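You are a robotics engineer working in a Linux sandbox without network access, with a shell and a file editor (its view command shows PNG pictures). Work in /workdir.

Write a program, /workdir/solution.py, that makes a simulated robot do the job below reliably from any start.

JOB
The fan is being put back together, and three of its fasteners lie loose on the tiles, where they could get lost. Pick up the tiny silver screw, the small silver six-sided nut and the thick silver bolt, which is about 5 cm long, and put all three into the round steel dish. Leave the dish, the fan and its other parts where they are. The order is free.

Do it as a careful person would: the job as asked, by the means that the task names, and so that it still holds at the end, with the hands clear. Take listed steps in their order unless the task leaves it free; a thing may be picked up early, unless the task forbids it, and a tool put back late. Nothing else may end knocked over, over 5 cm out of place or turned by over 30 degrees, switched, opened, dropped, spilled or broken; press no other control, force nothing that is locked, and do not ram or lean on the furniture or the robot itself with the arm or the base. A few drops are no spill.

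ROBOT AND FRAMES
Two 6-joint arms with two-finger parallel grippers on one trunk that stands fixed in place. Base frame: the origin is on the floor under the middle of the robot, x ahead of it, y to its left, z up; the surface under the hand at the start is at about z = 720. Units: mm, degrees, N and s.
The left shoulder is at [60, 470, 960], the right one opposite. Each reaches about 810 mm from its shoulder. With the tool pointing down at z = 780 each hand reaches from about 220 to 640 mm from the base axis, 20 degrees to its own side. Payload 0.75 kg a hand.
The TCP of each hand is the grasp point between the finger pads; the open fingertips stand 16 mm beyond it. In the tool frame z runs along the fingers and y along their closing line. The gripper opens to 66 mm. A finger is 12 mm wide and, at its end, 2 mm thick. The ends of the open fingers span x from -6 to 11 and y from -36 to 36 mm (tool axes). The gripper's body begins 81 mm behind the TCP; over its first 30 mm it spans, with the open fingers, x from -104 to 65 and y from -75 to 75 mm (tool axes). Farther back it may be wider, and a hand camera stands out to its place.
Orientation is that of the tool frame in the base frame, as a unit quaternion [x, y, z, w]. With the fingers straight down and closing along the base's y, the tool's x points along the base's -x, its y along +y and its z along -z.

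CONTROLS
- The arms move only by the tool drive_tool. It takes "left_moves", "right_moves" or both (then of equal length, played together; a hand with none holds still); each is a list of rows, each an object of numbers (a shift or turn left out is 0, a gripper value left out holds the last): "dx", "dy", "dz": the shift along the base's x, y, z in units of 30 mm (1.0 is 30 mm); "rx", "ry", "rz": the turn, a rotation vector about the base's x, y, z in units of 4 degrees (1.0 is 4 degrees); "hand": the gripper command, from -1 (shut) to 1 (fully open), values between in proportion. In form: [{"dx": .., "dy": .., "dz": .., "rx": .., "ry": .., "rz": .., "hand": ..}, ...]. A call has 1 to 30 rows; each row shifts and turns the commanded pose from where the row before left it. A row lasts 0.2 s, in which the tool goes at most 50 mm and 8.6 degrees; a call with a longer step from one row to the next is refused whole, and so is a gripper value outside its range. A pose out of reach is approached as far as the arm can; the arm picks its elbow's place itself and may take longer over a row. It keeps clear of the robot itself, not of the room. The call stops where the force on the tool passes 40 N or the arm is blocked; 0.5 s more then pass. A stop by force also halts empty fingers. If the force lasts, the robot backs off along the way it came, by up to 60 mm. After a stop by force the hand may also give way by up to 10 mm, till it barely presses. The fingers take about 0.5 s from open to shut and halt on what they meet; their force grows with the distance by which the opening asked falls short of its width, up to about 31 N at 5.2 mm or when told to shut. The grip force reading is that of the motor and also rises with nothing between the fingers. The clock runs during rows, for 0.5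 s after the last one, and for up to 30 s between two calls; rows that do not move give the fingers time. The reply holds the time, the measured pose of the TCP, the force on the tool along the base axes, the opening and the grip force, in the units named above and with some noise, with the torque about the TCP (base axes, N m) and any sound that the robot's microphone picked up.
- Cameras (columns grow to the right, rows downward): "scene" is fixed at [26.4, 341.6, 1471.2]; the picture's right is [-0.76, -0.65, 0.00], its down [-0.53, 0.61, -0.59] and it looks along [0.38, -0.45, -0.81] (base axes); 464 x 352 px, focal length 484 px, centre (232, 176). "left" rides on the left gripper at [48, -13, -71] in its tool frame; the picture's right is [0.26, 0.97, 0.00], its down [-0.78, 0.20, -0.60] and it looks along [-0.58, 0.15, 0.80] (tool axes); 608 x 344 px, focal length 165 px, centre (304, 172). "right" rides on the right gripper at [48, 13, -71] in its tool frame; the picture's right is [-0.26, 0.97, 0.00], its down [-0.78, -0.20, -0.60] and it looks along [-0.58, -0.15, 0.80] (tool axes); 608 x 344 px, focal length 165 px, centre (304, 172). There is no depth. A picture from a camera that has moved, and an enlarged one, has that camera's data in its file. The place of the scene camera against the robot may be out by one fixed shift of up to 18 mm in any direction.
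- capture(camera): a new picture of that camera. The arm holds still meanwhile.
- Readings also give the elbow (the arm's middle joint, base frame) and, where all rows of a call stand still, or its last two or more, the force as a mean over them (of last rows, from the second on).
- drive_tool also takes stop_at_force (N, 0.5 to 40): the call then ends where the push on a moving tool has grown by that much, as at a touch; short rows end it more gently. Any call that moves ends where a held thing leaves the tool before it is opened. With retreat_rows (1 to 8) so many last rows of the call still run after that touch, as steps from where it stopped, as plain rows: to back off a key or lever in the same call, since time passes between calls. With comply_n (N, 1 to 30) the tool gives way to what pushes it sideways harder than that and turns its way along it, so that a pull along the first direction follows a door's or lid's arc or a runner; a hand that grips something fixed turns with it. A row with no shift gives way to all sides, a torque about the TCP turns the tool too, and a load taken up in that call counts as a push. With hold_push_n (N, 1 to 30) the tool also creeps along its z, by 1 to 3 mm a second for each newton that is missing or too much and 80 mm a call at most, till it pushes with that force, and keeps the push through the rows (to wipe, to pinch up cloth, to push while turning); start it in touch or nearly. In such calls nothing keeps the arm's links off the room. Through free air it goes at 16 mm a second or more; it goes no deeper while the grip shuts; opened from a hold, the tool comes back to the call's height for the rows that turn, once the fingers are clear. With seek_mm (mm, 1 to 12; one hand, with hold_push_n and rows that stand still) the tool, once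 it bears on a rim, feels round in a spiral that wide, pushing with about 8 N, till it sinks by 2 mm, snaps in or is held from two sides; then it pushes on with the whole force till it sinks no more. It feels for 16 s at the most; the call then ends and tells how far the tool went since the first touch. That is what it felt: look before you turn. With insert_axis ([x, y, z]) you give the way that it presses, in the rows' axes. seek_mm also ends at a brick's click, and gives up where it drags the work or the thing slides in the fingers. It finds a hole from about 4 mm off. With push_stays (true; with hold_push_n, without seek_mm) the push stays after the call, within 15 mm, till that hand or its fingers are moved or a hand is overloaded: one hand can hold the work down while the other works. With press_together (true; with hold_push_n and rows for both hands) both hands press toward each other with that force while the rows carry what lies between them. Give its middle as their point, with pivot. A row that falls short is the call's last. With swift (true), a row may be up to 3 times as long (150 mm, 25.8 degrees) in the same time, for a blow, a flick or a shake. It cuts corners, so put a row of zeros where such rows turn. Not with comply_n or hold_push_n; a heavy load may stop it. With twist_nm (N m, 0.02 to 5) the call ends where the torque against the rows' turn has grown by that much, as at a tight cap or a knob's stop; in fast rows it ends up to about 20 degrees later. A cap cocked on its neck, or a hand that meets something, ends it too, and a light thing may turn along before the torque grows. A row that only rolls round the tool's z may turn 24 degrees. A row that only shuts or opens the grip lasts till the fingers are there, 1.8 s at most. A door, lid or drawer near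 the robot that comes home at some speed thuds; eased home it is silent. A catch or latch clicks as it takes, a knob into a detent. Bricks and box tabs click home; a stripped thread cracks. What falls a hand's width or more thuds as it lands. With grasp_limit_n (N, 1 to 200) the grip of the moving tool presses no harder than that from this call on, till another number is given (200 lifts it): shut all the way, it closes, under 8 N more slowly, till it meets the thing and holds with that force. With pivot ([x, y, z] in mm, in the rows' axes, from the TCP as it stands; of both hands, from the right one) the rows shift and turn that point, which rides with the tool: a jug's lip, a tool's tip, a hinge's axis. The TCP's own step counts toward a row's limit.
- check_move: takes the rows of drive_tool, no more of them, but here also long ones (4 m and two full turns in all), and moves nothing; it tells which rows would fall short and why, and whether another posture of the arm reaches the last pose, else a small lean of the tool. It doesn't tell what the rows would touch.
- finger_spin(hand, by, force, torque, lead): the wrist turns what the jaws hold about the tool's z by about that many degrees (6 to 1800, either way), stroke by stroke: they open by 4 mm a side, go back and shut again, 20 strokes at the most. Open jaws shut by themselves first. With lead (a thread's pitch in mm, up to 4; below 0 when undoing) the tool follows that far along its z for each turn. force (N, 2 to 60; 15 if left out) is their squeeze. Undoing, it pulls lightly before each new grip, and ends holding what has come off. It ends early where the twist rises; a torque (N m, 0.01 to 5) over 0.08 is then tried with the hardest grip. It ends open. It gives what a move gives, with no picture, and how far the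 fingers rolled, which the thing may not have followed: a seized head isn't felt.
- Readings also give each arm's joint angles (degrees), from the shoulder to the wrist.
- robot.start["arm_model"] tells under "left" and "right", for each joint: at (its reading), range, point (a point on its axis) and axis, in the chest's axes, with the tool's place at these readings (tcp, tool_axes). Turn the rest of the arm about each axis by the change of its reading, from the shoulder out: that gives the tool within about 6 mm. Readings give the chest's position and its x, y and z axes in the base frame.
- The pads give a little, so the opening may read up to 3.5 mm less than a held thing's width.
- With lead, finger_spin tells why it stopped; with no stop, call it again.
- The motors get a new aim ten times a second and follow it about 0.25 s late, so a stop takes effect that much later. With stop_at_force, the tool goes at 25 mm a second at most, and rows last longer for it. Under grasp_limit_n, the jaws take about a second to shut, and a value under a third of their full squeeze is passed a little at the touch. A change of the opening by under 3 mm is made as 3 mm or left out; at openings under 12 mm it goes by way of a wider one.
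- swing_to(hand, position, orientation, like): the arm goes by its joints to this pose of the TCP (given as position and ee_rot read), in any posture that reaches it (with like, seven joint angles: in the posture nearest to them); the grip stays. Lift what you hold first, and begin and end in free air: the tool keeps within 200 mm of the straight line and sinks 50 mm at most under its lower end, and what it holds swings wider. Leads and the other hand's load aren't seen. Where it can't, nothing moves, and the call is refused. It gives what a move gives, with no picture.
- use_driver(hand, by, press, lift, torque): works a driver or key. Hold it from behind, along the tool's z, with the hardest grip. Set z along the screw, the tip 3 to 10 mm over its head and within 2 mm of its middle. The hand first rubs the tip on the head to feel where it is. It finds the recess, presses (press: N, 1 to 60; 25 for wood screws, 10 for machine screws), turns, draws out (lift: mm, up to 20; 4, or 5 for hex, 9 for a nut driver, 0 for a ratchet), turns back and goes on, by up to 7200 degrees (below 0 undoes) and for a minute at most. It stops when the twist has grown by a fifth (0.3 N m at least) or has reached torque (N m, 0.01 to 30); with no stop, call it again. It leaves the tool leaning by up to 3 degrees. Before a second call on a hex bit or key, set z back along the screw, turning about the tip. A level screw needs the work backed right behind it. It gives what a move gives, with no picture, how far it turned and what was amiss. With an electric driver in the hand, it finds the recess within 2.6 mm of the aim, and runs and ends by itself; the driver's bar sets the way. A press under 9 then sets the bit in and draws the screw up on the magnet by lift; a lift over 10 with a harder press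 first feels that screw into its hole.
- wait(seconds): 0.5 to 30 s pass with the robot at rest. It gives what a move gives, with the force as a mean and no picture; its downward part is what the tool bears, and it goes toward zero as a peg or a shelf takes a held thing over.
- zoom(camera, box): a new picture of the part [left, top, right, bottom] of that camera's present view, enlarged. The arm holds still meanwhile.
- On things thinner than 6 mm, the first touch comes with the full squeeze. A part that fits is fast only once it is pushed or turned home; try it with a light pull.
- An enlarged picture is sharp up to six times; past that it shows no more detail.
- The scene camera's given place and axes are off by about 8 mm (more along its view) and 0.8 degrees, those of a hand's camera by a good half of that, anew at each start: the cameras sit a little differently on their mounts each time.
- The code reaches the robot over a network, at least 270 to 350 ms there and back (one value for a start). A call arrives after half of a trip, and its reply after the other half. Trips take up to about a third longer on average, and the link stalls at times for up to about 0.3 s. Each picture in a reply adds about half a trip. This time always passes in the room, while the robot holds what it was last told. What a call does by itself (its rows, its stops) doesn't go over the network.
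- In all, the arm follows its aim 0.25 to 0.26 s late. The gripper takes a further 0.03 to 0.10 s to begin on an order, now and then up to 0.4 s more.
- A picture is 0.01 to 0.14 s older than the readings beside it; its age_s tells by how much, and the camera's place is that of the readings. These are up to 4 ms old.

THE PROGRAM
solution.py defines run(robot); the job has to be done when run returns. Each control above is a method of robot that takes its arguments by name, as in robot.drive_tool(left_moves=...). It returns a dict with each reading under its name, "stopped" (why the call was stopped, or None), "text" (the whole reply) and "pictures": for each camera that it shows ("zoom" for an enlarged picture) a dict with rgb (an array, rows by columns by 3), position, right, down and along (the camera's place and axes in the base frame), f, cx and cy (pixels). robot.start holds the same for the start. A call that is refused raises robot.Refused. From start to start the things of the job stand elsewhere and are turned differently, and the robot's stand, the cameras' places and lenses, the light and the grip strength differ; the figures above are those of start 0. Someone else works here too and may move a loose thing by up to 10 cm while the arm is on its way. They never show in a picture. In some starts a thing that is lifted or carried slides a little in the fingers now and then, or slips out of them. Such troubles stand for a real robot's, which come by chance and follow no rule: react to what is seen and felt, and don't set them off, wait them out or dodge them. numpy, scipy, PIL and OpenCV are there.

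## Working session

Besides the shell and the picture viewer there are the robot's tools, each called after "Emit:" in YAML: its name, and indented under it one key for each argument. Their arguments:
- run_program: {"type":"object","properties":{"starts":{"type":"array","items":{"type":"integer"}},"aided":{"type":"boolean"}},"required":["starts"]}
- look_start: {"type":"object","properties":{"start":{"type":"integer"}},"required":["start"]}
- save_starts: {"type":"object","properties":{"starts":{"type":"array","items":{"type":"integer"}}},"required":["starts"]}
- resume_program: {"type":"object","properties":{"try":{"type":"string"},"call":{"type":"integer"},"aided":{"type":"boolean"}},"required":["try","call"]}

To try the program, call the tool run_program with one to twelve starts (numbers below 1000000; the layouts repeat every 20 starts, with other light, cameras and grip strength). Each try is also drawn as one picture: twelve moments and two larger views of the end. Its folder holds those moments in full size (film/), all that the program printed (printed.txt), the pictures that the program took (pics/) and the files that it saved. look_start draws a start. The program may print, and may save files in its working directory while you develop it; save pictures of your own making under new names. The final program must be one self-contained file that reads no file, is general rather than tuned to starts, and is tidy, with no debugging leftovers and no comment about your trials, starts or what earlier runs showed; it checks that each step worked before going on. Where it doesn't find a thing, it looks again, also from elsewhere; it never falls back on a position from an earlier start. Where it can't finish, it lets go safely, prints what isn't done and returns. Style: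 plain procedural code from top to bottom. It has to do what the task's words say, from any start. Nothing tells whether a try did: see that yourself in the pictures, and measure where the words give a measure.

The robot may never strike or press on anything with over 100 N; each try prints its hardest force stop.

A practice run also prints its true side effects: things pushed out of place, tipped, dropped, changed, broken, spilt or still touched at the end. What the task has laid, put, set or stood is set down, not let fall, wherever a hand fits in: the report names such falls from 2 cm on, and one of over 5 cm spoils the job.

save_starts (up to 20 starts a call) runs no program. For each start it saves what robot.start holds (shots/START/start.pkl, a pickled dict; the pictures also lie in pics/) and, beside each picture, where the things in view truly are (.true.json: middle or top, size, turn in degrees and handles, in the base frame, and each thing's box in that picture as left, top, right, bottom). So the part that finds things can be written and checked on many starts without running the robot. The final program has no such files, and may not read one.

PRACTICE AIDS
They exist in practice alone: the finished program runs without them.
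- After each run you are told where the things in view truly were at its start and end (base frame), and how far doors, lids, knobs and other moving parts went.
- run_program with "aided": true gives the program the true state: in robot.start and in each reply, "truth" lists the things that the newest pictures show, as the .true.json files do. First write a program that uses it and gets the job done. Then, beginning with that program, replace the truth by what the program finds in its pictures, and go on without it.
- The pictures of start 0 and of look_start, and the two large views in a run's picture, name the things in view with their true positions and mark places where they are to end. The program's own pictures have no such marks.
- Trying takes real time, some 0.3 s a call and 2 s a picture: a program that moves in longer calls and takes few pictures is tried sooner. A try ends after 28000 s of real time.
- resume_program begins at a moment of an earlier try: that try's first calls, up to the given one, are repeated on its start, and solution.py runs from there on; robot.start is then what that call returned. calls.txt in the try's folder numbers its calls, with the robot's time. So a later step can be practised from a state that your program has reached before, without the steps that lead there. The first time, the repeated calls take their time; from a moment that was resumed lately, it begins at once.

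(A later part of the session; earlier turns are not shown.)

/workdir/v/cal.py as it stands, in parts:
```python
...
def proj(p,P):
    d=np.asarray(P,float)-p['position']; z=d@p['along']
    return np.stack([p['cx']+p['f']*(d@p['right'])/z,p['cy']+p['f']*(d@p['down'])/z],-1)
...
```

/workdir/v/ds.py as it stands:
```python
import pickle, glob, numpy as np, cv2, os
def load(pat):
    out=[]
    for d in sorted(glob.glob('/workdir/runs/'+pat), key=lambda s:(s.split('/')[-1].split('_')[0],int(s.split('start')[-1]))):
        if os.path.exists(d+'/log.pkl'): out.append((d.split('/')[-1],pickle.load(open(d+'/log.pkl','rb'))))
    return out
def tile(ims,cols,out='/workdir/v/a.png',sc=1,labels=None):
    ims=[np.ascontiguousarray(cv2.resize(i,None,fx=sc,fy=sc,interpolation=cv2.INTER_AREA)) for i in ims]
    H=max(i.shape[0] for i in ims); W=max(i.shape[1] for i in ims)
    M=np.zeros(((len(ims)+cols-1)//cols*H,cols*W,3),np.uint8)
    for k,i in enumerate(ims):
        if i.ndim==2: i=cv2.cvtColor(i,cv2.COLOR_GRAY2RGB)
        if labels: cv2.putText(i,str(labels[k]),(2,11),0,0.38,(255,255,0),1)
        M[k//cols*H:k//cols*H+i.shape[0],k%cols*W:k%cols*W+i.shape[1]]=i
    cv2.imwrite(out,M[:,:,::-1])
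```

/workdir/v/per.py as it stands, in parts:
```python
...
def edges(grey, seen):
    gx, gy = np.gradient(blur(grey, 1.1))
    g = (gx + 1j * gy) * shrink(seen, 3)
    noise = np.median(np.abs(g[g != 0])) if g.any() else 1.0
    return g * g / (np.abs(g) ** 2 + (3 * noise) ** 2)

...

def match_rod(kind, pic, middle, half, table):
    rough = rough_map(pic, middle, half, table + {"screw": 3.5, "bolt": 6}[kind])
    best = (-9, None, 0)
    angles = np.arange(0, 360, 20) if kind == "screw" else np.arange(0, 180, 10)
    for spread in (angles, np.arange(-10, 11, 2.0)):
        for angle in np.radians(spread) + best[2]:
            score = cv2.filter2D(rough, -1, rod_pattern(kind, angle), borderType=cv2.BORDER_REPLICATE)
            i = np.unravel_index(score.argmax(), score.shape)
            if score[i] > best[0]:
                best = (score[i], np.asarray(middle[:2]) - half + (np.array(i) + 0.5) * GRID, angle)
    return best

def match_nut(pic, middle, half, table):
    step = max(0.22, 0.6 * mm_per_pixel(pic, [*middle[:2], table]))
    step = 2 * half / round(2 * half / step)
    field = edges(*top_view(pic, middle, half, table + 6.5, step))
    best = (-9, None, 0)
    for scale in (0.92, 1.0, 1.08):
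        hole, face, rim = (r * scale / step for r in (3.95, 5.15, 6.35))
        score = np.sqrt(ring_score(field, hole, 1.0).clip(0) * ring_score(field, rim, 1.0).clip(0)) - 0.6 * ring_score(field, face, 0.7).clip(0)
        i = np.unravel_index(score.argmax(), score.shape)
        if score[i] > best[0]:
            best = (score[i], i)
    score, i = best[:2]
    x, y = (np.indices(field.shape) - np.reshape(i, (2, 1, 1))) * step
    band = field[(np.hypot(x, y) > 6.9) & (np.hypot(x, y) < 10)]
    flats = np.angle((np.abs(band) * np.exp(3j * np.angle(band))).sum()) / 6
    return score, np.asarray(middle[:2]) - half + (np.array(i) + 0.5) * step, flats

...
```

View /workdir/v/a.png

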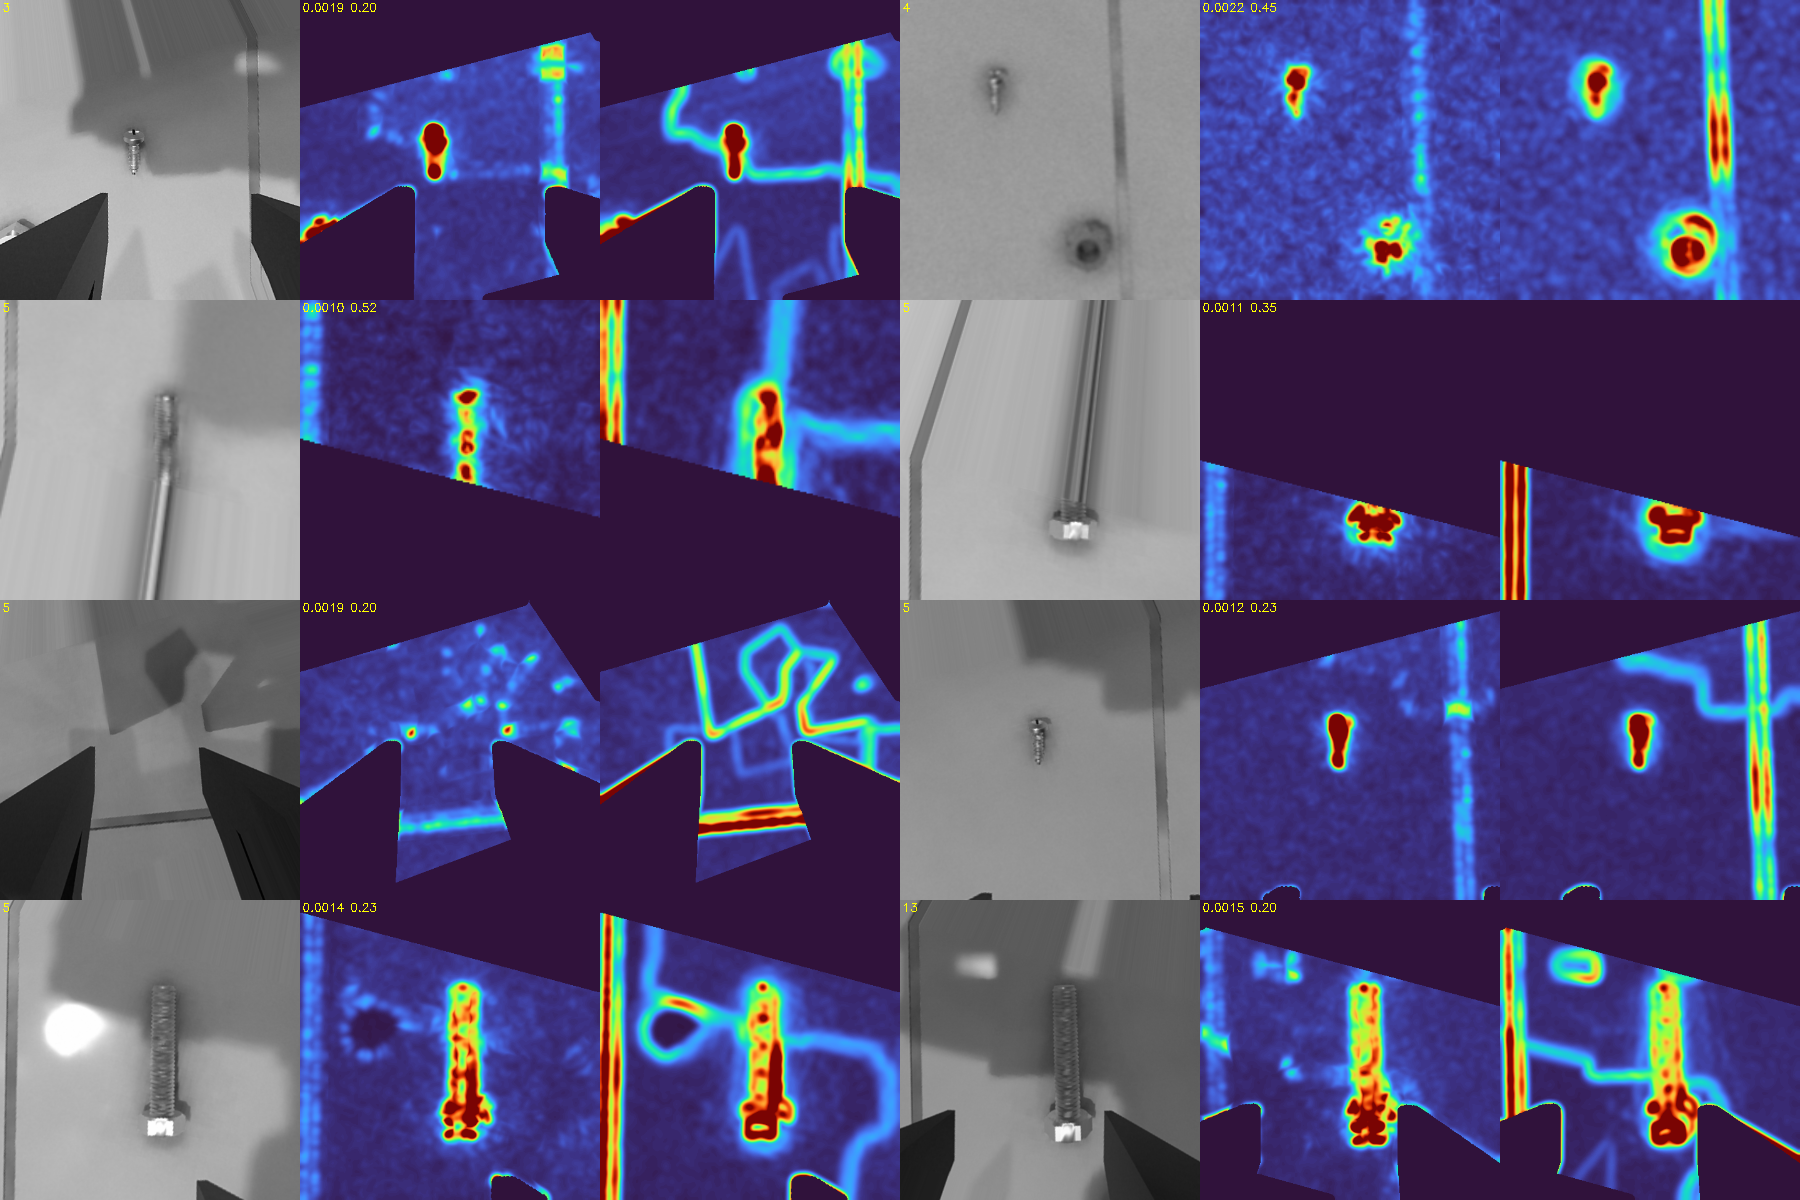

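```bash
cd /workdir; df -h . | tail -1; cat > main.py <<'E'
"""Put the loose screw, nut and bolt into the round steel dish.

The hand cameras search the tiles. Each fastener is approached in stages with a look at every
stage, pinched with the fingertips on the tiles, carried low and set down on the dish's floor.
Lengths are in mm. "Tips" is the point between the ends of the fingers.
"""
import itertools

import cv2
import numpy as np
from scipy.signal import fftconvolve
from scipy.spatial.transform import Rotation

HANDS = {"left": 1, "right": -1}
KINDS = ("nut", "screw", "bolt")
UP = np.array([0.0, 0.0, 1.0])

TABLE_Z = 720.0
WORK_X, WORK_Y = (215.0, 660.0), 540.0        # the part of the tiles that the arms can work on
FREE_X, FREE_Y = 570.0, 440.0                 # beyond these the hand keeps its bulk back
REACH, WRIST_BACK = 565.0, 200.0              # shoulder to wrist with a bent elbow; wrist to TCP
FINGER_END, PAD_X, FULL_GAP = 16.0, 2.5, 66.0
RIM_RADIUS, RIM_HEIGHT, FLOOR_RADIUS = 73.0, 41.0, 66.0

OPENING = {"nut": 28.0, "screw": 22.0, "bolt": 22.0}
HELD_GAP = {"nut": (3.0, 16.5), "screw": (0.8, 8.5), "bolt": (3.5, 16.5)}
HALF_LENGTH = {"nut": 0.0, "screw": 4.0, "bolt": 17.0}     # each thing as a rounded rod
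RADIUS = {"nut": 7.5, "screw": 3.5, "bolt": 7.0}
TOLERANCE = {"nut": (2.2, 3.5), "screw": (1.8, 3.0), "bolt": (4.0, 3.0)}    # along and across the fingers
MIN_SCORE = {"nut": 0.33, "screw": 0.45, "bolt": 0.45, "dish": 0.36}

LOOK_HEIGHT, MID_HEIGHT, LOW_HEIGHT, CARRY_HEIGHT = 110.0, 60.0, 20.0, 72.0
GRID = 0.5                                    # mm per cell of the roughness maps
FINE, COARSE = 0.26, 0.55                     # mm per pixel of close looks and of the search


# ---------------------------------------------------------------- geometry

def unit(vector):
    return vector / max(np.linalg.norm(vector), 1e-9)


def heading(angle):
    return np.array([np.cos(angle), np.sin(angle)])


def attitude(yaw=0.0, lean=0.0, roll=0.0):
    """Tool axes, fingers down: turned by yaw, fingers leaning ahead by lean and sideways by roll (degrees)."""
    return Rotation.from_euler("ZYX", [yaw, -lean, roll], degrees=True).as_matrix() @ np.diag([-1.0, 1.0, -1.0])


def tips_offset(axes):
    """From the TCP to the tips: the spot that grips best, at the height of the fingers' lowest edge."""
    slope = axes[2, 0]
    offset = axes @ [PAD_X - 6 * slope, 0, FINGER_END]
    offset[2] = (axes @ [PAD_X - 5 * np.sign(slope), 0, FINGER_END])[2]
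    return offset


def finger_section(side, gap, up):
    """Corners of a finger's cross-section, so far up from its end, in tool axes."""
    near, far, thick = PAD_X + 5 + 0.24 * up, PAD_X - 5 - 0.18 * up, 2 + 0.31 * up
    corners = ((near, thick), (near, 0), (far, 0), (far, thick))
    return np.array([[x, side * (gap / 2 + y), FINGER_END - up] for x, y in corners])


def hand_points(gap):
    """Points on the fingers and round the underside of the gripper's body, in tool axes."""
    fingers = [finger_section(side, gap, up) for side in (-1, 1) for up in range(0, 70, 4)]
    body = [[x, y, -81] for x in np.linspace(-104, 65, 8) for y in np.linspace(-75, 75, 7)]
    return np.vstack(fingers + [body])


def distance_to_thing(points, kind, thing):
    """Distance over the tiles from points to a fastener's outline."""
    apart, axis = points[..., :2] - thing["at"], heading(thing["angle"])
    along = np.clip(apart @ axis, -HALF_LENGTH[kind], HALF_LENGTH[kind])
    return np.linalg.norm(apart - along[..., None] * axis, axis=-1) - RADIUS[kind]


# ---------------------------------------------------------------- pictures

def blur(image, sigma):
    return cv2.GaussianBlur(image, (0, 0), sigma)


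def shrink(mask, cells):
    return cv2.erode(mask, cv2.getStructuringElement(cv2.MORPH_ELLIPSE, (2 * cells + 1,) * 2)) > 0


def peak(score):
    cell = np.unravel_index(score.argmax(), score.shape)
    return float(score[cell]), np.array(cell)


def project(pic, points):
    ray = np.asarray(points, float) - pic["position"]
    depth = np.maximum(ray @ pic["along"], 2.0)
    return np.stack([pic["cx"] + pic["f"] * (ray @ pic["right"]) / depth,
                     pic["cy"] + pic["f"] * (ray @ pic["down"]) / depth], -1)


def mm_per_pixel(pic, point):
    return max((np.asarray(point) - pic["position"]) @ pic["along"], 20.0) / pic["f"]


def top_view(pic, middle, half, z, step):
    """The level plane at z round middle as a square map (rows x, columns y): log brightness, and what is in view."""
    count = int(round(2 * half / step))
    ticks = (np.arange(count) + 0.5) * 2 * half / count - half
    x, y = np.meshgrid(middle[0] + ticks, middle[1] + ticks, indexing="ij")
    u, v = np.moveaxis(project(pic, np.dstack([x, y, np.full_like(x, z)])).astype(np.float32) - 0.5, -1, 0)
    free = np.ones(pic["rgb"].shape[:2], np.uint8)
    for side in (-1, 1):
        corners = np.vstack([finger_section(side, pic["gap"], up) for up in (0, 65)])
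        cv2.fillConvexPoly(free, cv2.convexHull(project(pic, pic["tcp"] + corners @ pic["axes"].T).astype(np.int32)), 0)
    grey = np.log(pic["rgb"].mean(2, dtype=np.float32) + 25)
    return (cv2.remap(grey, u, v, cv2.INTER_LINEAR, borderMode=cv2.BORDER_REPLICATE),
            cv2.remap(free, u, v, cv2.INTER_NEAREST))


def cell_place(cell, image, middle, half):
    return np.asarray(middle[:2]) - half + (np.asarray(cell) + 0.5) * 2 * half / len(image)


def edge_field(grey, seen):
    """Edge directions as doubled angles in complex numbers, of length near 1 for any clear edge."""
    gx, gy = np.gradient(blur(grey, 1.1))
    slope = (gx + 1j * gy) * shrink(seen, 3)
    noise = np.median(np.abs(slope[slope != 0])) if slope.any() else 1.0
    return slope * slope / (np.abs(slope) ** 2 + (3 * noise) ** 2)


def ring_sum(field, radius, width, turns=2):
    """For every cell, the share of a circle round it that runs along an edge (turns=0: the plain mean on it)."""
    size = int(radius + 3 * width)
    x, y = np.mgrid[-size:size + 1, -size:size + 1]
    weight = np.exp(-0.5 * ((np.hypot(x, y) - radius) / width) ** 2)
    return fftconvolve(field, weight * np.exp(-1j * turns * np.arctan2(y, x)) / weight.sum(), "same").real.clip(0)


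def roughness(pic, middle, half, z):
    """Contrast in the weakest direction: high on threads and facets, low on tiles, joints and shadow edges."""
    step = max(0.2, 0.8 * mm_per_pixel(pic, [*middle[:2], z]))
    grey, seen = top_view(pic, middle, half, z, step)
    gx, gy = np.gradient(blur(grey, 1.0))
    xx, xy, yy = (blur(product, 0.9 / step) for product in (gx * gx, gx * gy, gy * gy))
    weak = np.sqrt(np.maximum((xx + yy) / 2 - np.hypot((xx - yy) / 2, xy), 0))
    size = (int(round(2 * half / GRID)),) * 2
    clear = shrink(seen, int(2.0 / step)).astype(np.uint8)
    return cv2.resize(weak, size, interpolation=cv2.INTER_AREA), cv2.resize(clear, size, interpolation=cv2.INTER_NEAREST) > 0


# ---------------------------------------------------------------- finding things in a picture

def fit_mount(pic):
    """The shift of the camera (tool axes) that lays the fingers' outline on the picture, and how well it does."""
    grey = blur(np.log(pic["rgb"].mean(2, dtype=np.float32) + 10), 1.0)
    share = np.linspace(0.1, 0.9, 12)[:, None]
    lines = []
    for side in (-1, 1):
        end, above = finger_section(side, pic["gap"], 0), finger_section(side, pic["gap"], 12)
        lines += [a + share * (b - a) for a, b in ((above[0], end[0]), (end[1], end[2]), (end[2], above[2]))]
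    lines = pic["tcp"] + np.array(lines) @ pic["axes"].T
    way = project(pic, lines[:, -1]) - project(pic, lines[:, 0])
    outward = np.c_[way[:, 1], -way[:, 0]] * (np.repeat([1, -1], 3) / np.linalg.norm(way, axis=1))[:, None]
    shift = np.zeros(3)
    for step, count in ((1.0, 17), (0.25, 6)):
        ticks = np.arange(-count, count + 1) * step
        shifts = shift + np.stack(np.meshgrid(ticks, ticks, ticks), -1).reshape(-1, 3)
        outline = project(pic, lines - (shifts @ pic["axes"].T)[:, None, None])
        contrast = 0
        for sign in (1, -1):
            u, v = np.moveaxis((outline + sign * (1 + 3 * step) * outward[:, None]).astype(int), -1, 0)
            contrast = contrast + sign * grey[v.clip(0, grey.shape[0] - 1), u.clip(0, grey.shape[1] - 1)]
        score = np.tanh(contrast).mean((1, 2))
        shift = shifts[score.argmax()]
    return shift, score.max()


def match_dish(pic, middle, radius):
    """The best place within radius of middle for the circles of the dish's rim and floor: (score, place)."""
    step, half = 1.5, radius + 90
    rim_view, floor_view = (top_view(pic, middle, half, TABLE_Z + z, step) for z in (RIM_HEIGHT, 2))
    rim, floor = edge_field(*rim_view), edge_field(*floor_view)
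    shown = [ring_sum(view[1].astype(float), size / step, 1.0, 0).clip(0.65)
             for view, size in ((rim_view, RIM_RADIUS), (floor_view, FLOOR_RADIUS))]
    near = np.hypot(*(np.indices(rim.shape) - len(rim) / 2)) * step < radius
    best = (0.0, np.asarray(middle[:2]))
    for scale in np.arange(-0.06, 0.1, 0.03):
        on_rim = ring_sum(rim, RIM_RADIUS * (1 + scale) / step, 1.0) / shown[0]
        on_floor = ring_sum(floor, FLOOR_RADIUS * (1 + 0.6 * scale) / step, 1.3) / shown[1]
        score, cell = peak(np.sqrt(on_rim * cv2.dilate(on_floor, np.ones((7, 7)))) * near)
        if score > best[0]:
            best = (score, cell_place(cell, rim, middle, half))
    return best


def match_nut(pic, middle, half, table):
    """The best place for the two circles round the nut's plain top face; the angle is that across its flats."""
    step = max(0.22, 0.6 * mm_per_pixel(pic, [*middle[:2], table]))
    field = edge_field(*top_view(pic, middle, half, table + 6.5, step))
    fits = []
    for scale in (0.92, 1.0, 1.08):
        hole, face, chamfer = (radius * scale / step for radius in (3.95, 5.15, 6.35))
        fits.append(peak(np.sqrt(ring_sum(field, hole, 1.0) * ring_sum(field, chamfer, 1.0))
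                         - 0.6 * ring_sum(field, face, 0.7)))
    score, cell = max(fits, key=lambda fit: fit[0])
    distance = np.hypot(*(np.indices(field.shape) - cell[:, None, None])) * step
    sides = field[(distance > 6.9) & (distance < 10)]
    angle = np.angle((np.abs(sides) * np.exp(3j * np.angle(sides))).sum()) / 6
    return {"score": score, "at": cell_place(cell, field, middle, half), "angle": angle}


def rod_patterns(kind, angle):
    """Weights over the screw (head toward angle) or bolt, over the tiles beside it, and over those at either end."""
    size = int({"screw": 14, "bolt": 31}[kind] / GRID)
    x, y = np.mgrid[-size:size + 1, -size:size + 1] * GRID
    along, across = x * np.cos(angle) + y * np.sin(angle), np.abs(y * np.cos(angle) - x * np.sin(angle))
    if kind == "screw":
        end = 6.5
        outside = np.minimum(np.maximum(np.abs(along) - end, across - 1.7),
                             np.maximum(np.abs(along - 4.3) - 2.3, across - 3.2))
        apart = outside
    else:
        end = 23.0
        outside = np.maximum(np.abs(along) - end, across - 4)
        apart = np.minimum(outside, np.maximum(np.abs(np.abs(along) - 20) - 3, across - 7))
    around = np.clip(apart - 1.0, 0, 1) * np.clip(5.5 - apart, 0, 1)
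    in_line = np.clip(3.5 - across, 0, 1)
    patterns = (np.clip(0.5 - outside, 0, 1), around, around * in_line * (along > 0), around * in_line * (along < 0))
    return [(pattern / pattern.sum()).astype(np.float32) for pattern in patterns]


def match_rod(kind, rough, middle, half):
    """The best place and angle for a rough screw or bolt with calm tiles round it."""
    best = {"score": -9.0, "angle": 0.0}
    coarse = np.arange(0, 360, 24) if kind == "screw" else np.arange(0, 180, 10)
    for offsets in (coarse, np.arange(-12, 13, 3) if kind == "screw" else np.arange(-6, 7, 2)):
        for angle in best["angle"] + np.radians(offsets):
            body, around, *ends = (cv2.filter2D(rough, -1, pattern, borderType=cv2.BORDER_REPLICATE)
                                   for pattern in rod_patterns(kind, angle))
            score, cell = peak(body - around - 0.4 * np.maximum(*ends))
            if score > best["score"]:
                best = {"score": score, "at": cell_place(cell, rough, middle, half), "angle": angle}
    return best


def find_fasteners(pic, middle, half, table):
    """The fasteners that a close picture shows round middle. Each one found is blanked out for the next."""
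    found = {}
    for kind in ("nut", "bolt", "screw"):
        if kind == "nut":
            match = match_nut(pic, middle, half, table)
        else:
            height, low, high = (6.0, 0.007, 0.016) if kind == "bolt" else (3.5, 0.009, 0.024)
            weak, clear = roughness(pic, middle, half, table + height)
            places = cell_place(np.moveaxis(np.indices(weak.shape), 0, -1), weak, middle, half)
            for other, thing in found.items():
                clear &= distance_to_thing(places, other, thing) > 2.5
            rough = np.where(clear, np.clip((weak - low) / (high - low), 0, 1), 0.15).astype(np.float32)
            match = match_rod(kind, rough, middle, half)
        if match["score"] > MIN_SCORE[kind]:
            found[kind] = match
    return found


def find_specks(pic, middle, half):
    """Places of small rough spots on calm ground in a search picture, the clearest first."""
    weak, clear = roughness(pic, middle, half, TABLE_Z + 4)
    rough = (np.clip((weak - 0.009) / 0.013, 0, 1) * clear).astype(np.float32)
    score = blur(rough, 2.0 / GRID) - 1.6 * cv2.blur(rough, (int(50 / GRID),) * 2)
    specks = []
    while len(specks) < 8 and score.max() > 0.22:
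        cell = peak(score)[1]
        specks.append(cell_place(cell, score, middle, half))
        cv2.circle(score, (int(cell[1]), int(cell[0])), int(18 / GRID), -1.0, -1)
    return [at for at in specks if WORK_X[0] < at[0] < WORK_X[1] and abs(at[1]) < WORK_Y]
E
cd v; cat > f8.py <<'E'
from cal import *
import sys; sys.path.insert(0,'/workdir')
import main as m
E=pickle.load(open('e6.pkl','rb'))
last=None
rec=[]
for nm in('match_nut','match_rod'):
    def w(*a,f=getattr(m,nm)):
        r=f(*a); rec.append(r); return r
    setattr(m,nm,w)
for e in E:
    if e['tag']=='close':
        k=e['name'].split()[1]; c=e['T'][e['name']]
        if last!=(e['run'],k): print(); print(e['run'][9:],k,end=': '); last=(e['run'],k)
        rec.clear(); f=m.find_fasteners(e['pic'],c,48,720)
        r=rec[['nut','bolt','screw'].index(k)]
        print(*[('%2d'%(x['score']*100)).join('[]' if x is r else '  ') for x in rec],(r['at']-c[:2]).round(),'%d'%np.degrees(r['angle']),end=' | ')
E
time python3 f8.py
```

```text
/dev/vda        252G  1.9G   80G   3% /

1 nut: [76]  24   87  [1. 4.] 23 | [57]  25   85  [1. 3.] 17 | [71]  26   84  [1. 2.] 14 | 
1 screw:  48   28  [89] [-1.  4.] 174 |  54   30  [89] [-0.  3.] 177 |  19   27  [85] [-0.  3.] 177 | 
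1 bolt:  29  [83]  14  [ 0. -7.] -2 |  22  [72]  28  [ 3. -6.] 0 |  21  [69]   8  [-5. -5.] -4 | 
2 nut: [34]   1    6  [ 4. -7.] -21 | [54]  10   21  [ 4. -3.] -18 | [56]  14   16  [ 4. -1.] -19 | 
2 screw:  19   33  [81] [ -2. -14.] 177 |  17   31  [87] [ -2. -10.] 189 |  18   25  [83] [-1. -7.] 186 | 
2 bolt:  30  [87]  23  [ 2. -8.] 6 |  26  [84]  18  [ 3. -5.] 8 |  24  [83]  17  [ 2. -4.] 3 | 
3 nut: [76]  13   18  [ 3. -6.] 7 | [71]  12   21  [ 2. -4.] 5 | [20]   9   20  [ 6. -7.] 4 | 
3 screw:  66   31  [88] [ 1. -6.] 177 |  20   32  [83] [ 1. -5.] 177 |  17   27  [84] [-0. -4.] 177 | 
3 bolt:  28  [88]  10  [9. 2.] 2 |  31  [78]  21  [5. 3.] 4 |  33  [73]  13  [6. 3.] 0 | 
4 nut: [73]   3    7  [1. 2.] -28 | [47]  11   11  [1. 2.] -26 | [47]  18   28  [1. 2.] -28 | 
4 screw:  19   26  [89] [-0.  4.] 177 |  17   28  [90] [-1.  3.] 183 |  19   28  [87] [-1.  2.] 177 | 
4 bolt:  23  [82]  52  [ 6. -3.] 0 |  19  [70]  47  [4. 0.] 2 | 
5 nut: [49]   2    7  [-1. -2.] -5 | [19]   4   16  [25. 12.] 2 | [20]   8   12  [-26.  16.] -2 | 
5 screw:  24   30  [90] [-3. -3.] 177 |  25   31  [87] [-1. -1.] 180 |  30   29  [83] [-1. -0.] 183 | 
5 bolt:  33  [59]  11  [4. 5.] 0 |  29  [78]  15  [3. 4.] 0 |  24  [72]  21  [1. 3.] -4 | 
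6 nut: [45]   4    8  [-3. -5.] 0 | [ 8]   5    8  [-0.  9.] 13 | [12]   4    8  [-12. -26.] -6 | 
6 screw:  17   28  [90] [-6. -1.] 174 |  17   29  [91] [-2.  3.] 177 |  18   23  [86] [-0.  4.] 177 | 
6 bolt:  27  [84]  21  [-3.  4.] 0 |  20  [76]  19  [0. 2.] -2 | 
7 nut: [51]   7   14  [-1. -1.] 11 | [69]   7    9  [0. 1.] 11 | [79]  11   12  [1. 1.] 5 | 
7 screw:  26   26  [88] [-3. -1.] 177 |  15   28  [88] [-2.  0.] 180 |  22   26  [83] [-1.  1.] 177 | 
7 bolt:  26  [83]  10  [ 3. -4.] -4 |  29  [79]  10  [ 5. -1.] -4 |  23  [67]  19  [ 3. -1.] -6 | 
12 nut: [26]   6   22  [-5.  6.] -28 | [53]   9   23  [-2.  9.] 20 | [46]  20   29  [-1. 10.] 29 | 
12 screw:  18   26  [90] [-7.  5.] 177 |  13   28  [91] [-2.  6.] 183 |  15   28  [91] [-1.  7.] 177 | 
12 bolt:  26  [80]  13  [2. 8.] 0 |  21  [82]  13  [4. 6.] -2 |  24  [50]  38  [2. 4.] 2 | 
13 nut: [73]   6   14  [9. 5.] 8 | [49]   5   12  [ 3. -0.] 4 | [65]   5    9  [ 0. -3.] 4 | 
13 screw:  23   29  [92] [7. 6.] 168 |  24   32  [88] [3. 0.] 177 |  16   25  [90] [-1. -2.] 171 | 
13 bolt:  30  [82]  11  [7. 5.] 2 |  26  [67]  22  [4. 6.] 2 |  26  [83]  14  [1. 6.] 0 | 
15 nut: [78]  28   90  [ -4. -14.] 4 | [69]  28   84  [ -3. -10.] 3 | [67]   8    9  [-2. -7.] 7 | 
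15 screw:  28   29  [87] [ -4. -14.] 174 |  27   29  [90] [ -3. -10.] 177 |  50   26  [82] [-3. -7.] 177 | 
15 bolt:  27  [83]  11  [2. 2.] 2 |  24  [75]  18  [2. 2.] 4 |  20  [84]  20  [-2.  2.] 2 | 
real	1m4.226s
user	0m59.276s
sys	0m5.407s
```

```bash
cd /workdir && cat main.py
```

```text
"""Put the loose screw, nut and bolt into the round steel dish.

The hand cameras search the tiles. Each fastener is approached in stages with a look at every
stage, pinched with the fingertips on the tiles, carried low and set down on the dish's floor.
Lengths are in mm. "Tips" is the point between the ends of the fingers.
"""
import itertools

import cv2
import numpy as np
from scipy.signal import fftconvolve
from scipy.spatial.transform import Rotation

HANDS = {"left": 1, "right": -1}
KINDS = ("nut", "screw", "bolt")
UP = np.array([0.0, 0.0, 1.0])

TABLE_Z = 720.0
WORK_X, WORK_Y = (215.0, 660.0), 540.0        # the part of the tiles that the arms can work on
FREE_X, FREE_Y = 570.0, 440.0                 # beyond these the hand keeps its bulk back
REACH, WRIST_BACK = 565.0, 200.0              # shoulder to wrist with a bent elbow; wrist to TCP
FINGER_END, PAD_X, FULL_GAP = 16.0, 2.5, 66.0
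RIM_RADIUS, RIM_HEIGHT, FLOOR_RADIUS = 73.0, 41.0, 66.0

OPENING = {"nut": 28.0, "screw": 22.0, "bolt": 22.0}
HELD_GAP = {"nut": (3.0, 16.5), "screw": (0.8, 8.5), "bolt": (3.5, 16.5)}
HALF_LENGTH = {"nut": 0.0, "screw": 4.0, "bolt": 17.0}     # each thing as a rounded rod
RADIUS = {"nut": 7.5, "screw": 3.5, "bolt": 7.0}
TOLERANCE = {"nut": (2.2, 3.5), "screw": (1.8, 3.0), "bolt": (4.0, 3.0)}    # along and across the fingers
MIN_SCORE = {"nut": 0.33, "screw": 0.45, "bolt": 0.45, "dish": 0.36}

LOOK_HEIGHT, MID_HEIGHT, LOW_HEIGHT, CARRY_HEIGHT = 110.0, 60.0, 20.0, 72.0
GRID = 0.5                                    # mm per cell of the roughness maps
FINE, COARSE = 0.26, 0.55                     # mm per pixel of close looks and of the search


# ---------------------------------------------------------------- geometry

def unit(vector):
    return vector / max(np.linalg.norm(vector), 1e-9)


def heading(angle):
    return np.array([np.cos(angle), np.sin(angle)])


def attitude(yaw=0.0, lean=0.0, roll=0.0):
    """Tool axes, fingers down: turned by yaw, fingers leaning ahead by lean and sideways by roll (degrees)."""
    return Rotation.from_euler("ZYX", [yaw, -lean, roll], degrees=True).as_matrix() @ np.diag([-1.0, 1.0, -1.0])


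def tips_offset(axes):
    """From the TCP to the tips: the spot that grips best, at the height of the fingers' lowest edge."""
    slope = axes[2, 0]
    offset = axes @ [PAD_X - 6 * slope, 0, FINGER_END]
    offset[2] = (axes @ [PAD_X - 5 * np.sign(slope), 0, FINGER_END])[2]
    return offset


def finger_section(side, gap, up):
    """Corners of a finger's cross-section, so far up from its end, in tool axes."""
    near, far, thick = PAD_X + 5 + 0.24 * up, PAD_X - 5 - 0.18 * up, 2 + 0.31 * up
    corners = ((near, thick), (near, 0), (far, 0), (far, thick))
    return np.array([[x, side * (gap / 2 + y), FINGER_END - up] for x, y in corners])


def hand_points(gap):
    """Points on the fingers and round the underside of the gripper's body, in tool axes."""
    fingers = [finger_section(side, gap, up) for side in (-1, 1) for up in range(0, 70, 4)]
    body = [[x, y, -81] for x in np.linspace(-104, 65, 8) for y in np.linspace(-75, 75, 7)]
    return np.vstack(fingers + [body])


def distance_to_thing(points, kind, thing):
    """Distance over the tiles from points to a fastener's outline."""
    apart, axis = points[..., :2] - thing["at"], heading(thing["angle"])
    along = np.clip(apart @ axis, -HALF_LENGTH[kind], HALF_LENGTH[kind])
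    return np.linalg.norm(apart - along[..., None] * axis, axis=-1) - RADIUS[kind]


# ---------------------------------------------------------------- pictures

def blur(image, sigma):
    return cv2.GaussianBlur(image, (0, 0), sigma)


def shrink(mask, cells):
    return cv2.erode(mask, cv2.getStructuringElement(cv2.MORPH_ELLIPSE, (2 * cells + 1,) * 2)) > 0


def peak(score):
    cell = np.unravel_index(score.argmax(), score.shape)
    return float(score[cell]), np.array(cell)


def project(pic, points):
    ray = np.asarray(points, float) - pic["position"]
    depth = np.maximum(ray @ pic["along"], 2.0)
    return np.stack([pic["cx"] + pic["f"] * (ray @ pic["right"]) / depth,
                     pic["cy"] + pic["f"] * (ray @ pic["down"]) / depth], -1)


def mm_per_pixel(pic, point):
    return max((np.asarray(point) - pic["position"]) @ pic["along"], 20.0) / pic["f"]


def top_view(pic, middle, half, z, step):
    """The level plane at z round middle as a square map (rows x, columns y): log brightness, and what is in view."""
    count = int(round(2 * half / step))
    ticks = (np.arange(count) + 0.5) * 2 * half / count - half
    x, y = np.meshgrid(middle[0] + ticks, middle[1] + ticks, indexing="ij")
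    u, v = np.moveaxis(project(pic, np.dstack([x, y, np.full_like(x, z)])).astype(np.float32) - 0.5, -1, 0)
    free = np.ones(pic["rgb"].shape[:2], np.uint8)
    for side in (-1, 1):
        corners = np.vstack([finger_section(side, pic["gap"], up) for up in (0, 65)])
        cv2.fillConvexPoly(free, cv2.convexHull(project(pic, pic["tcp"] + corners @ pic["axes"].T).astype(np.int32)), 0)
    grey = np.log(pic["rgb"].mean(2, dtype=np.float32) + 25)
    return (cv2.remap(grey, u, v, cv2.INTER_LINEAR, borderMode=cv2.BORDER_REPLICATE),
            cv2.remap(free, u, v, cv2.INTER_NEAREST))


def cell_place(cell, image, middle, half):
    return np.asarray(middle[:2]) - half + (np.asarray(cell) + 0.5) * 2 * half / len(image)


def edge_field(grey, seen):
    """Edge directions as doubled angles in complex numbers, of length near 1 for any clear edge."""
    gx, gy = np.gradient(blur(grey, 1.1))
    slope = (gx + 1j * gy) * shrink(seen, 3)
    noise = np.median(np.abs(slope[slope != 0])) if slope.any() else 1.0
    return slope * slope / (np.abs(slope) ** 2 + (3 * noise) ** 2)


def ring_sum(field, radius, width, turns=2):
    """For every cell, the share of a circle round it that runs along an edge (turns=0: the plain mean on it)."""
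    size = int(radius + 3 * width)
    x, y = np.mgrid[-size:size + 1, -size:size + 1]
    weight = np.exp(-0.5 * ((np.hypot(x, y) - radius) / width) ** 2)
    return fftconvolve(field, weight * np.exp(-1j * turns * np.arctan2(y, x)) / weight.sum(), "same").real.clip(0)


def roughness(pic, middle, half, z):
    """Contrast in the weakest direction: high on threads and facets, low on tiles, joints and shadow edges."""
    step = max(0.2, 0.8 * mm_per_pixel(pic, [*middle[:2], z]))
    grey, seen = top_view(pic, middle, half, z, step)
    gx, gy = np.gradient(blur(grey, 1.0))
    xx, xy, yy = (blur(product, 0.9 / step) for product in (gx * gx, gx * gy, gy * gy))
    weak = np.sqrt(np.maximum((xx + yy) / 2 - np.hypot((xx - yy) / 2, xy), 0))
    size = (int(round(2 * half / GRID)),) * 2
    clear = shrink(seen, int(2.0 / step)).astype(np.uint8)
    return cv2.resize(weak, size, interpolation=cv2.INTER_AREA), cv2.resize(clear, size, interpolation=cv2.INTER_NEAREST) > 0


# ---------------------------------------------------------------- finding things in a picture

def fit_mount(pic):
    """The shift of the camera (tool axes) that lays the fingers' outline on the picture, and how well it does."""
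    grey = blur(np.log(pic["rgb"].mean(2, dtype=np.float32) + 10), 1.0)
    share = np.linspace(0.1, 0.9, 12)[:, None]
    lines = []
    for side in (-1, 1):
        end, above = finger_section(side, pic["gap"], 0), finger_section(side, pic["gap"], 12)
        lines += [a + share * (b - a) for a, b in ((above[0], end[0]), (end[1], end[2]), (end[2], above[2]))]
    lines = pic["tcp"] + np.array(lines) @ pic["axes"].T
    way = project(pic, lines[:, -1]) - project(pic, lines[:, 0])
    outward = np.c_[way[:, 1], -way[:, 0]] * (np.repeat([1, -1], 3) / np.linalg.norm(way, axis=1))[:, None]
    shift = np.zeros(3)
    for step, count in ((1.0, 17), (0.25, 6)):
        ticks = np.arange(-count, count + 1) * step
        shifts = shift + np.stack(np.meshgrid(ticks, ticks, ticks), -1).reshape(-1, 3)
        outline = project(pic, lines - (shifts @ pic["axes"].T)[:, None, None])
        contrast = 0
        for sign in (1, -1):
            u, v = np.moveaxis((outline + sign * (1 + 3 * step) * outward[:, None]).astype(int), -1, 0)
            contrast = contrast + sign * grey[v.clip(0, grey.shape[0] - 1), u.clip(0, grey.shape[1] - 1)]
        score = np.tanh(contrast).mean((1, 2))
        shift = shifts[score.argmax()]
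    return shift, score.max()


def match_dish(pic, middle, radius):
    """The best place within radius of middle for the circles of the dish's rim and floor: (score, place)."""
    step, half = 1.5, radius + 90
    rim_view, floor_view = (top_view(pic, middle, half, TABLE_Z + z, step) for z in (RIM_HEIGHT, 2))
    rim, floor = edge_field(*rim_view), edge_field(*floor_view)
    shown = [ring_sum(view[1].astype(float), size / step, 1.0, 0).clip(0.65)
             for view, size in ((rim_view, RIM_RADIUS), (floor_view, FLOOR_RADIUS))]
    near = np.hypot(*(np.indices(rim.shape) - len(rim) / 2)) * step < radius
    best = (0.0, np.asarray(middle[:2]))
    for scale in np.arange(-0.06, 0.1, 0.03):
        on_rim = ring_sum(rim, RIM_RADIUS * (1 + scale) / step, 1.0) / shown[0]
        on_floor = ring_sum(floor, FLOOR_RADIUS * (1 + 0.6 * scale) / step, 1.3) / shown[1]
        score, cell = peak(np.sqrt(on_rim * cv2.dilate(on_floor, np.ones((7, 7)))) * near)
        if score > best[0]:
            best = (score, cell_place(cell, rim, middle, half))
    return best


def match_nut(pic, middle, half, table):
    """The best place for the two circles round the nut's plain top face; the angle is that across its flats."""
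    step = max(0.22, 0.6 * mm_per_pixel(pic, [*middle[:2], table]))
    field = edge_field(*top_view(pic, middle, half, table + 6.5, step))
    fits = []
    for scale in (0.92, 1.0, 1.08):
        hole, face, chamfer = (radius * scale / step for radius in (3.95, 5.15, 6.35))
        fits.append(peak(np.sqrt(ring_sum(field, hole, 1.0) * ring_sum(field, chamfer, 1.0))
                         - 0.6 * ring_sum(field, face, 0.7)))
    score, cell = max(fits, key=lambda fit: fit[0])
    distance = np.hypot(*(np.indices(field.shape) - cell[:, None, None])) * step
    sides = field[(distance > 6.9) & (distance < 10)]
    angle = np.angle((np.abs(sides) * np.exp(3j * np.angle(sides))).sum()) / 6
    return {"score": score, "at": cell_place(cell, field, middle, half), "angle": angle}


def rod_patterns(kind, angle):
    """Weights over the screw (head toward angle) or bolt, over the tiles beside it, and over those at either end."""
    size = int({"screw": 14, "bolt": 31}[kind] / GRID)
    x, y = np.mgrid[-size:size + 1, -size:size + 1] * GRID
    along, across = x * np.cos(angle) + y * np.sin(angle), np.abs(y * np.cos(angle) - x * np.sin(angle))
    if kind == "screw":
        end = 6.5
        outside = np.minimum(np.maximum(np.abs(along) - end, across - 1.7),
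                             np.maximum(np.abs(along - 4.3) - 2.3, across - 3.2))
        apart = outside
    else:
        end = 23.0
        outside = np.maximum(np.abs(along) - end, across - 4)
        apart = np.minimum(outside, np.maximum(np.abs(np.abs(along) - 20) - 3, across - 7))
    around = np.clip(apart - 1.0, 0, 1) * np.clip(5.5 - apart, 0, 1)
    in_line = np.clip(3.5 - across, 0, 1)
    patterns = (np.clip(0.5 - outside, 0, 1), around, around * in_line * (along > 0), around * in_line * (along < 0))
    return [(pattern / pattern.sum()).astype(np.float32) for pattern in patterns]


def match_rod(kind, rough, middle, half):
    """The best place and angle for a rough screw or bolt with calm tiles round it."""
    best = {"score": -9.0, "angle": 0.0}
    coarse = np.arange(0, 360, 24) if kind == "screw" else np.arange(0, 180, 10)
    for offsets in (coarse, np.arange(-12, 13, 3) if kind == "screw" else np.arange(-6, 7, 2)):
        for angle in best["angle"] + np.radians(offsets):
            body, around, *ends = (cv2.filter2D(rough, -1, pattern, borderType=cv2.BORDER_REPLICATE)
                                   for pattern in rod_patterns(kind, angle))
            score, cell = peak(body - around - 0.4 * np.maximum(*ends))
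            if score > best["score"]:
                best = {"score": score, "at": cell_place(cell, rough, middle, half), "angle": angle}
    return best


def find_fasteners(pic, middle, half, table):
    """The fasteners that a close picture shows round middle. Each one found is blanked out for the next."""
    found = {}
    for kind in ("nut", "bolt", "screw"):
        if kind == "nut":
            match = match_nut(pic, middle, half, table)
        else:
            height, low, high = (6.0, 0.007, 0.016) if kind == "bolt" else (3.5, 0.009, 0.024)
            weak, clear = roughness(pic, middle, half, table + height)
            places = cell_place(np.moveaxis(np.indices(weak.shape), 0, -1), weak, middle, half)
            for other, thing in found.items():
                clear &= distance_to_thing(places, other, thing) > 2.5
            rough = np.where(clear, np.clip((weak - low) / (high - low), 0, 1), 0.15).astype(np.float32)
            match = match_rod(kind, rough, middle, half)
        if match["score"] > MIN_SCORE[kind]:
            found[kind] = match
    return found


def find_specks(pic, middle, half):
    """Places of small rough spots on calm ground in a search picture, the clearest first."""
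    weak, clear = roughness(pic, middle, half, TABLE_Z + 4)
    rough = (np.clip((weak - 0.009) / 0.013, 0, 1) * clear).astype(np.float32)
    score = blur(rough, 2.0 / GRID) - 1.6 * cv2.blur(rough, (int(50 / GRID),) * 2)
    specks = []
    while len(specks) < 8 and score.max() > 0.22:
        cell = peak(score)[1]
        specks.append(cell_place(cell, score, middle, half))
        cv2.circle(score, (int(cell[1]), int(cell[0])), int(18 / GRID), -1.0, -1)
    return [at for at in specks if WORK_X[0] < at[0] < WORK_X[1] and abs(at[1]) < WORK_Y]
```

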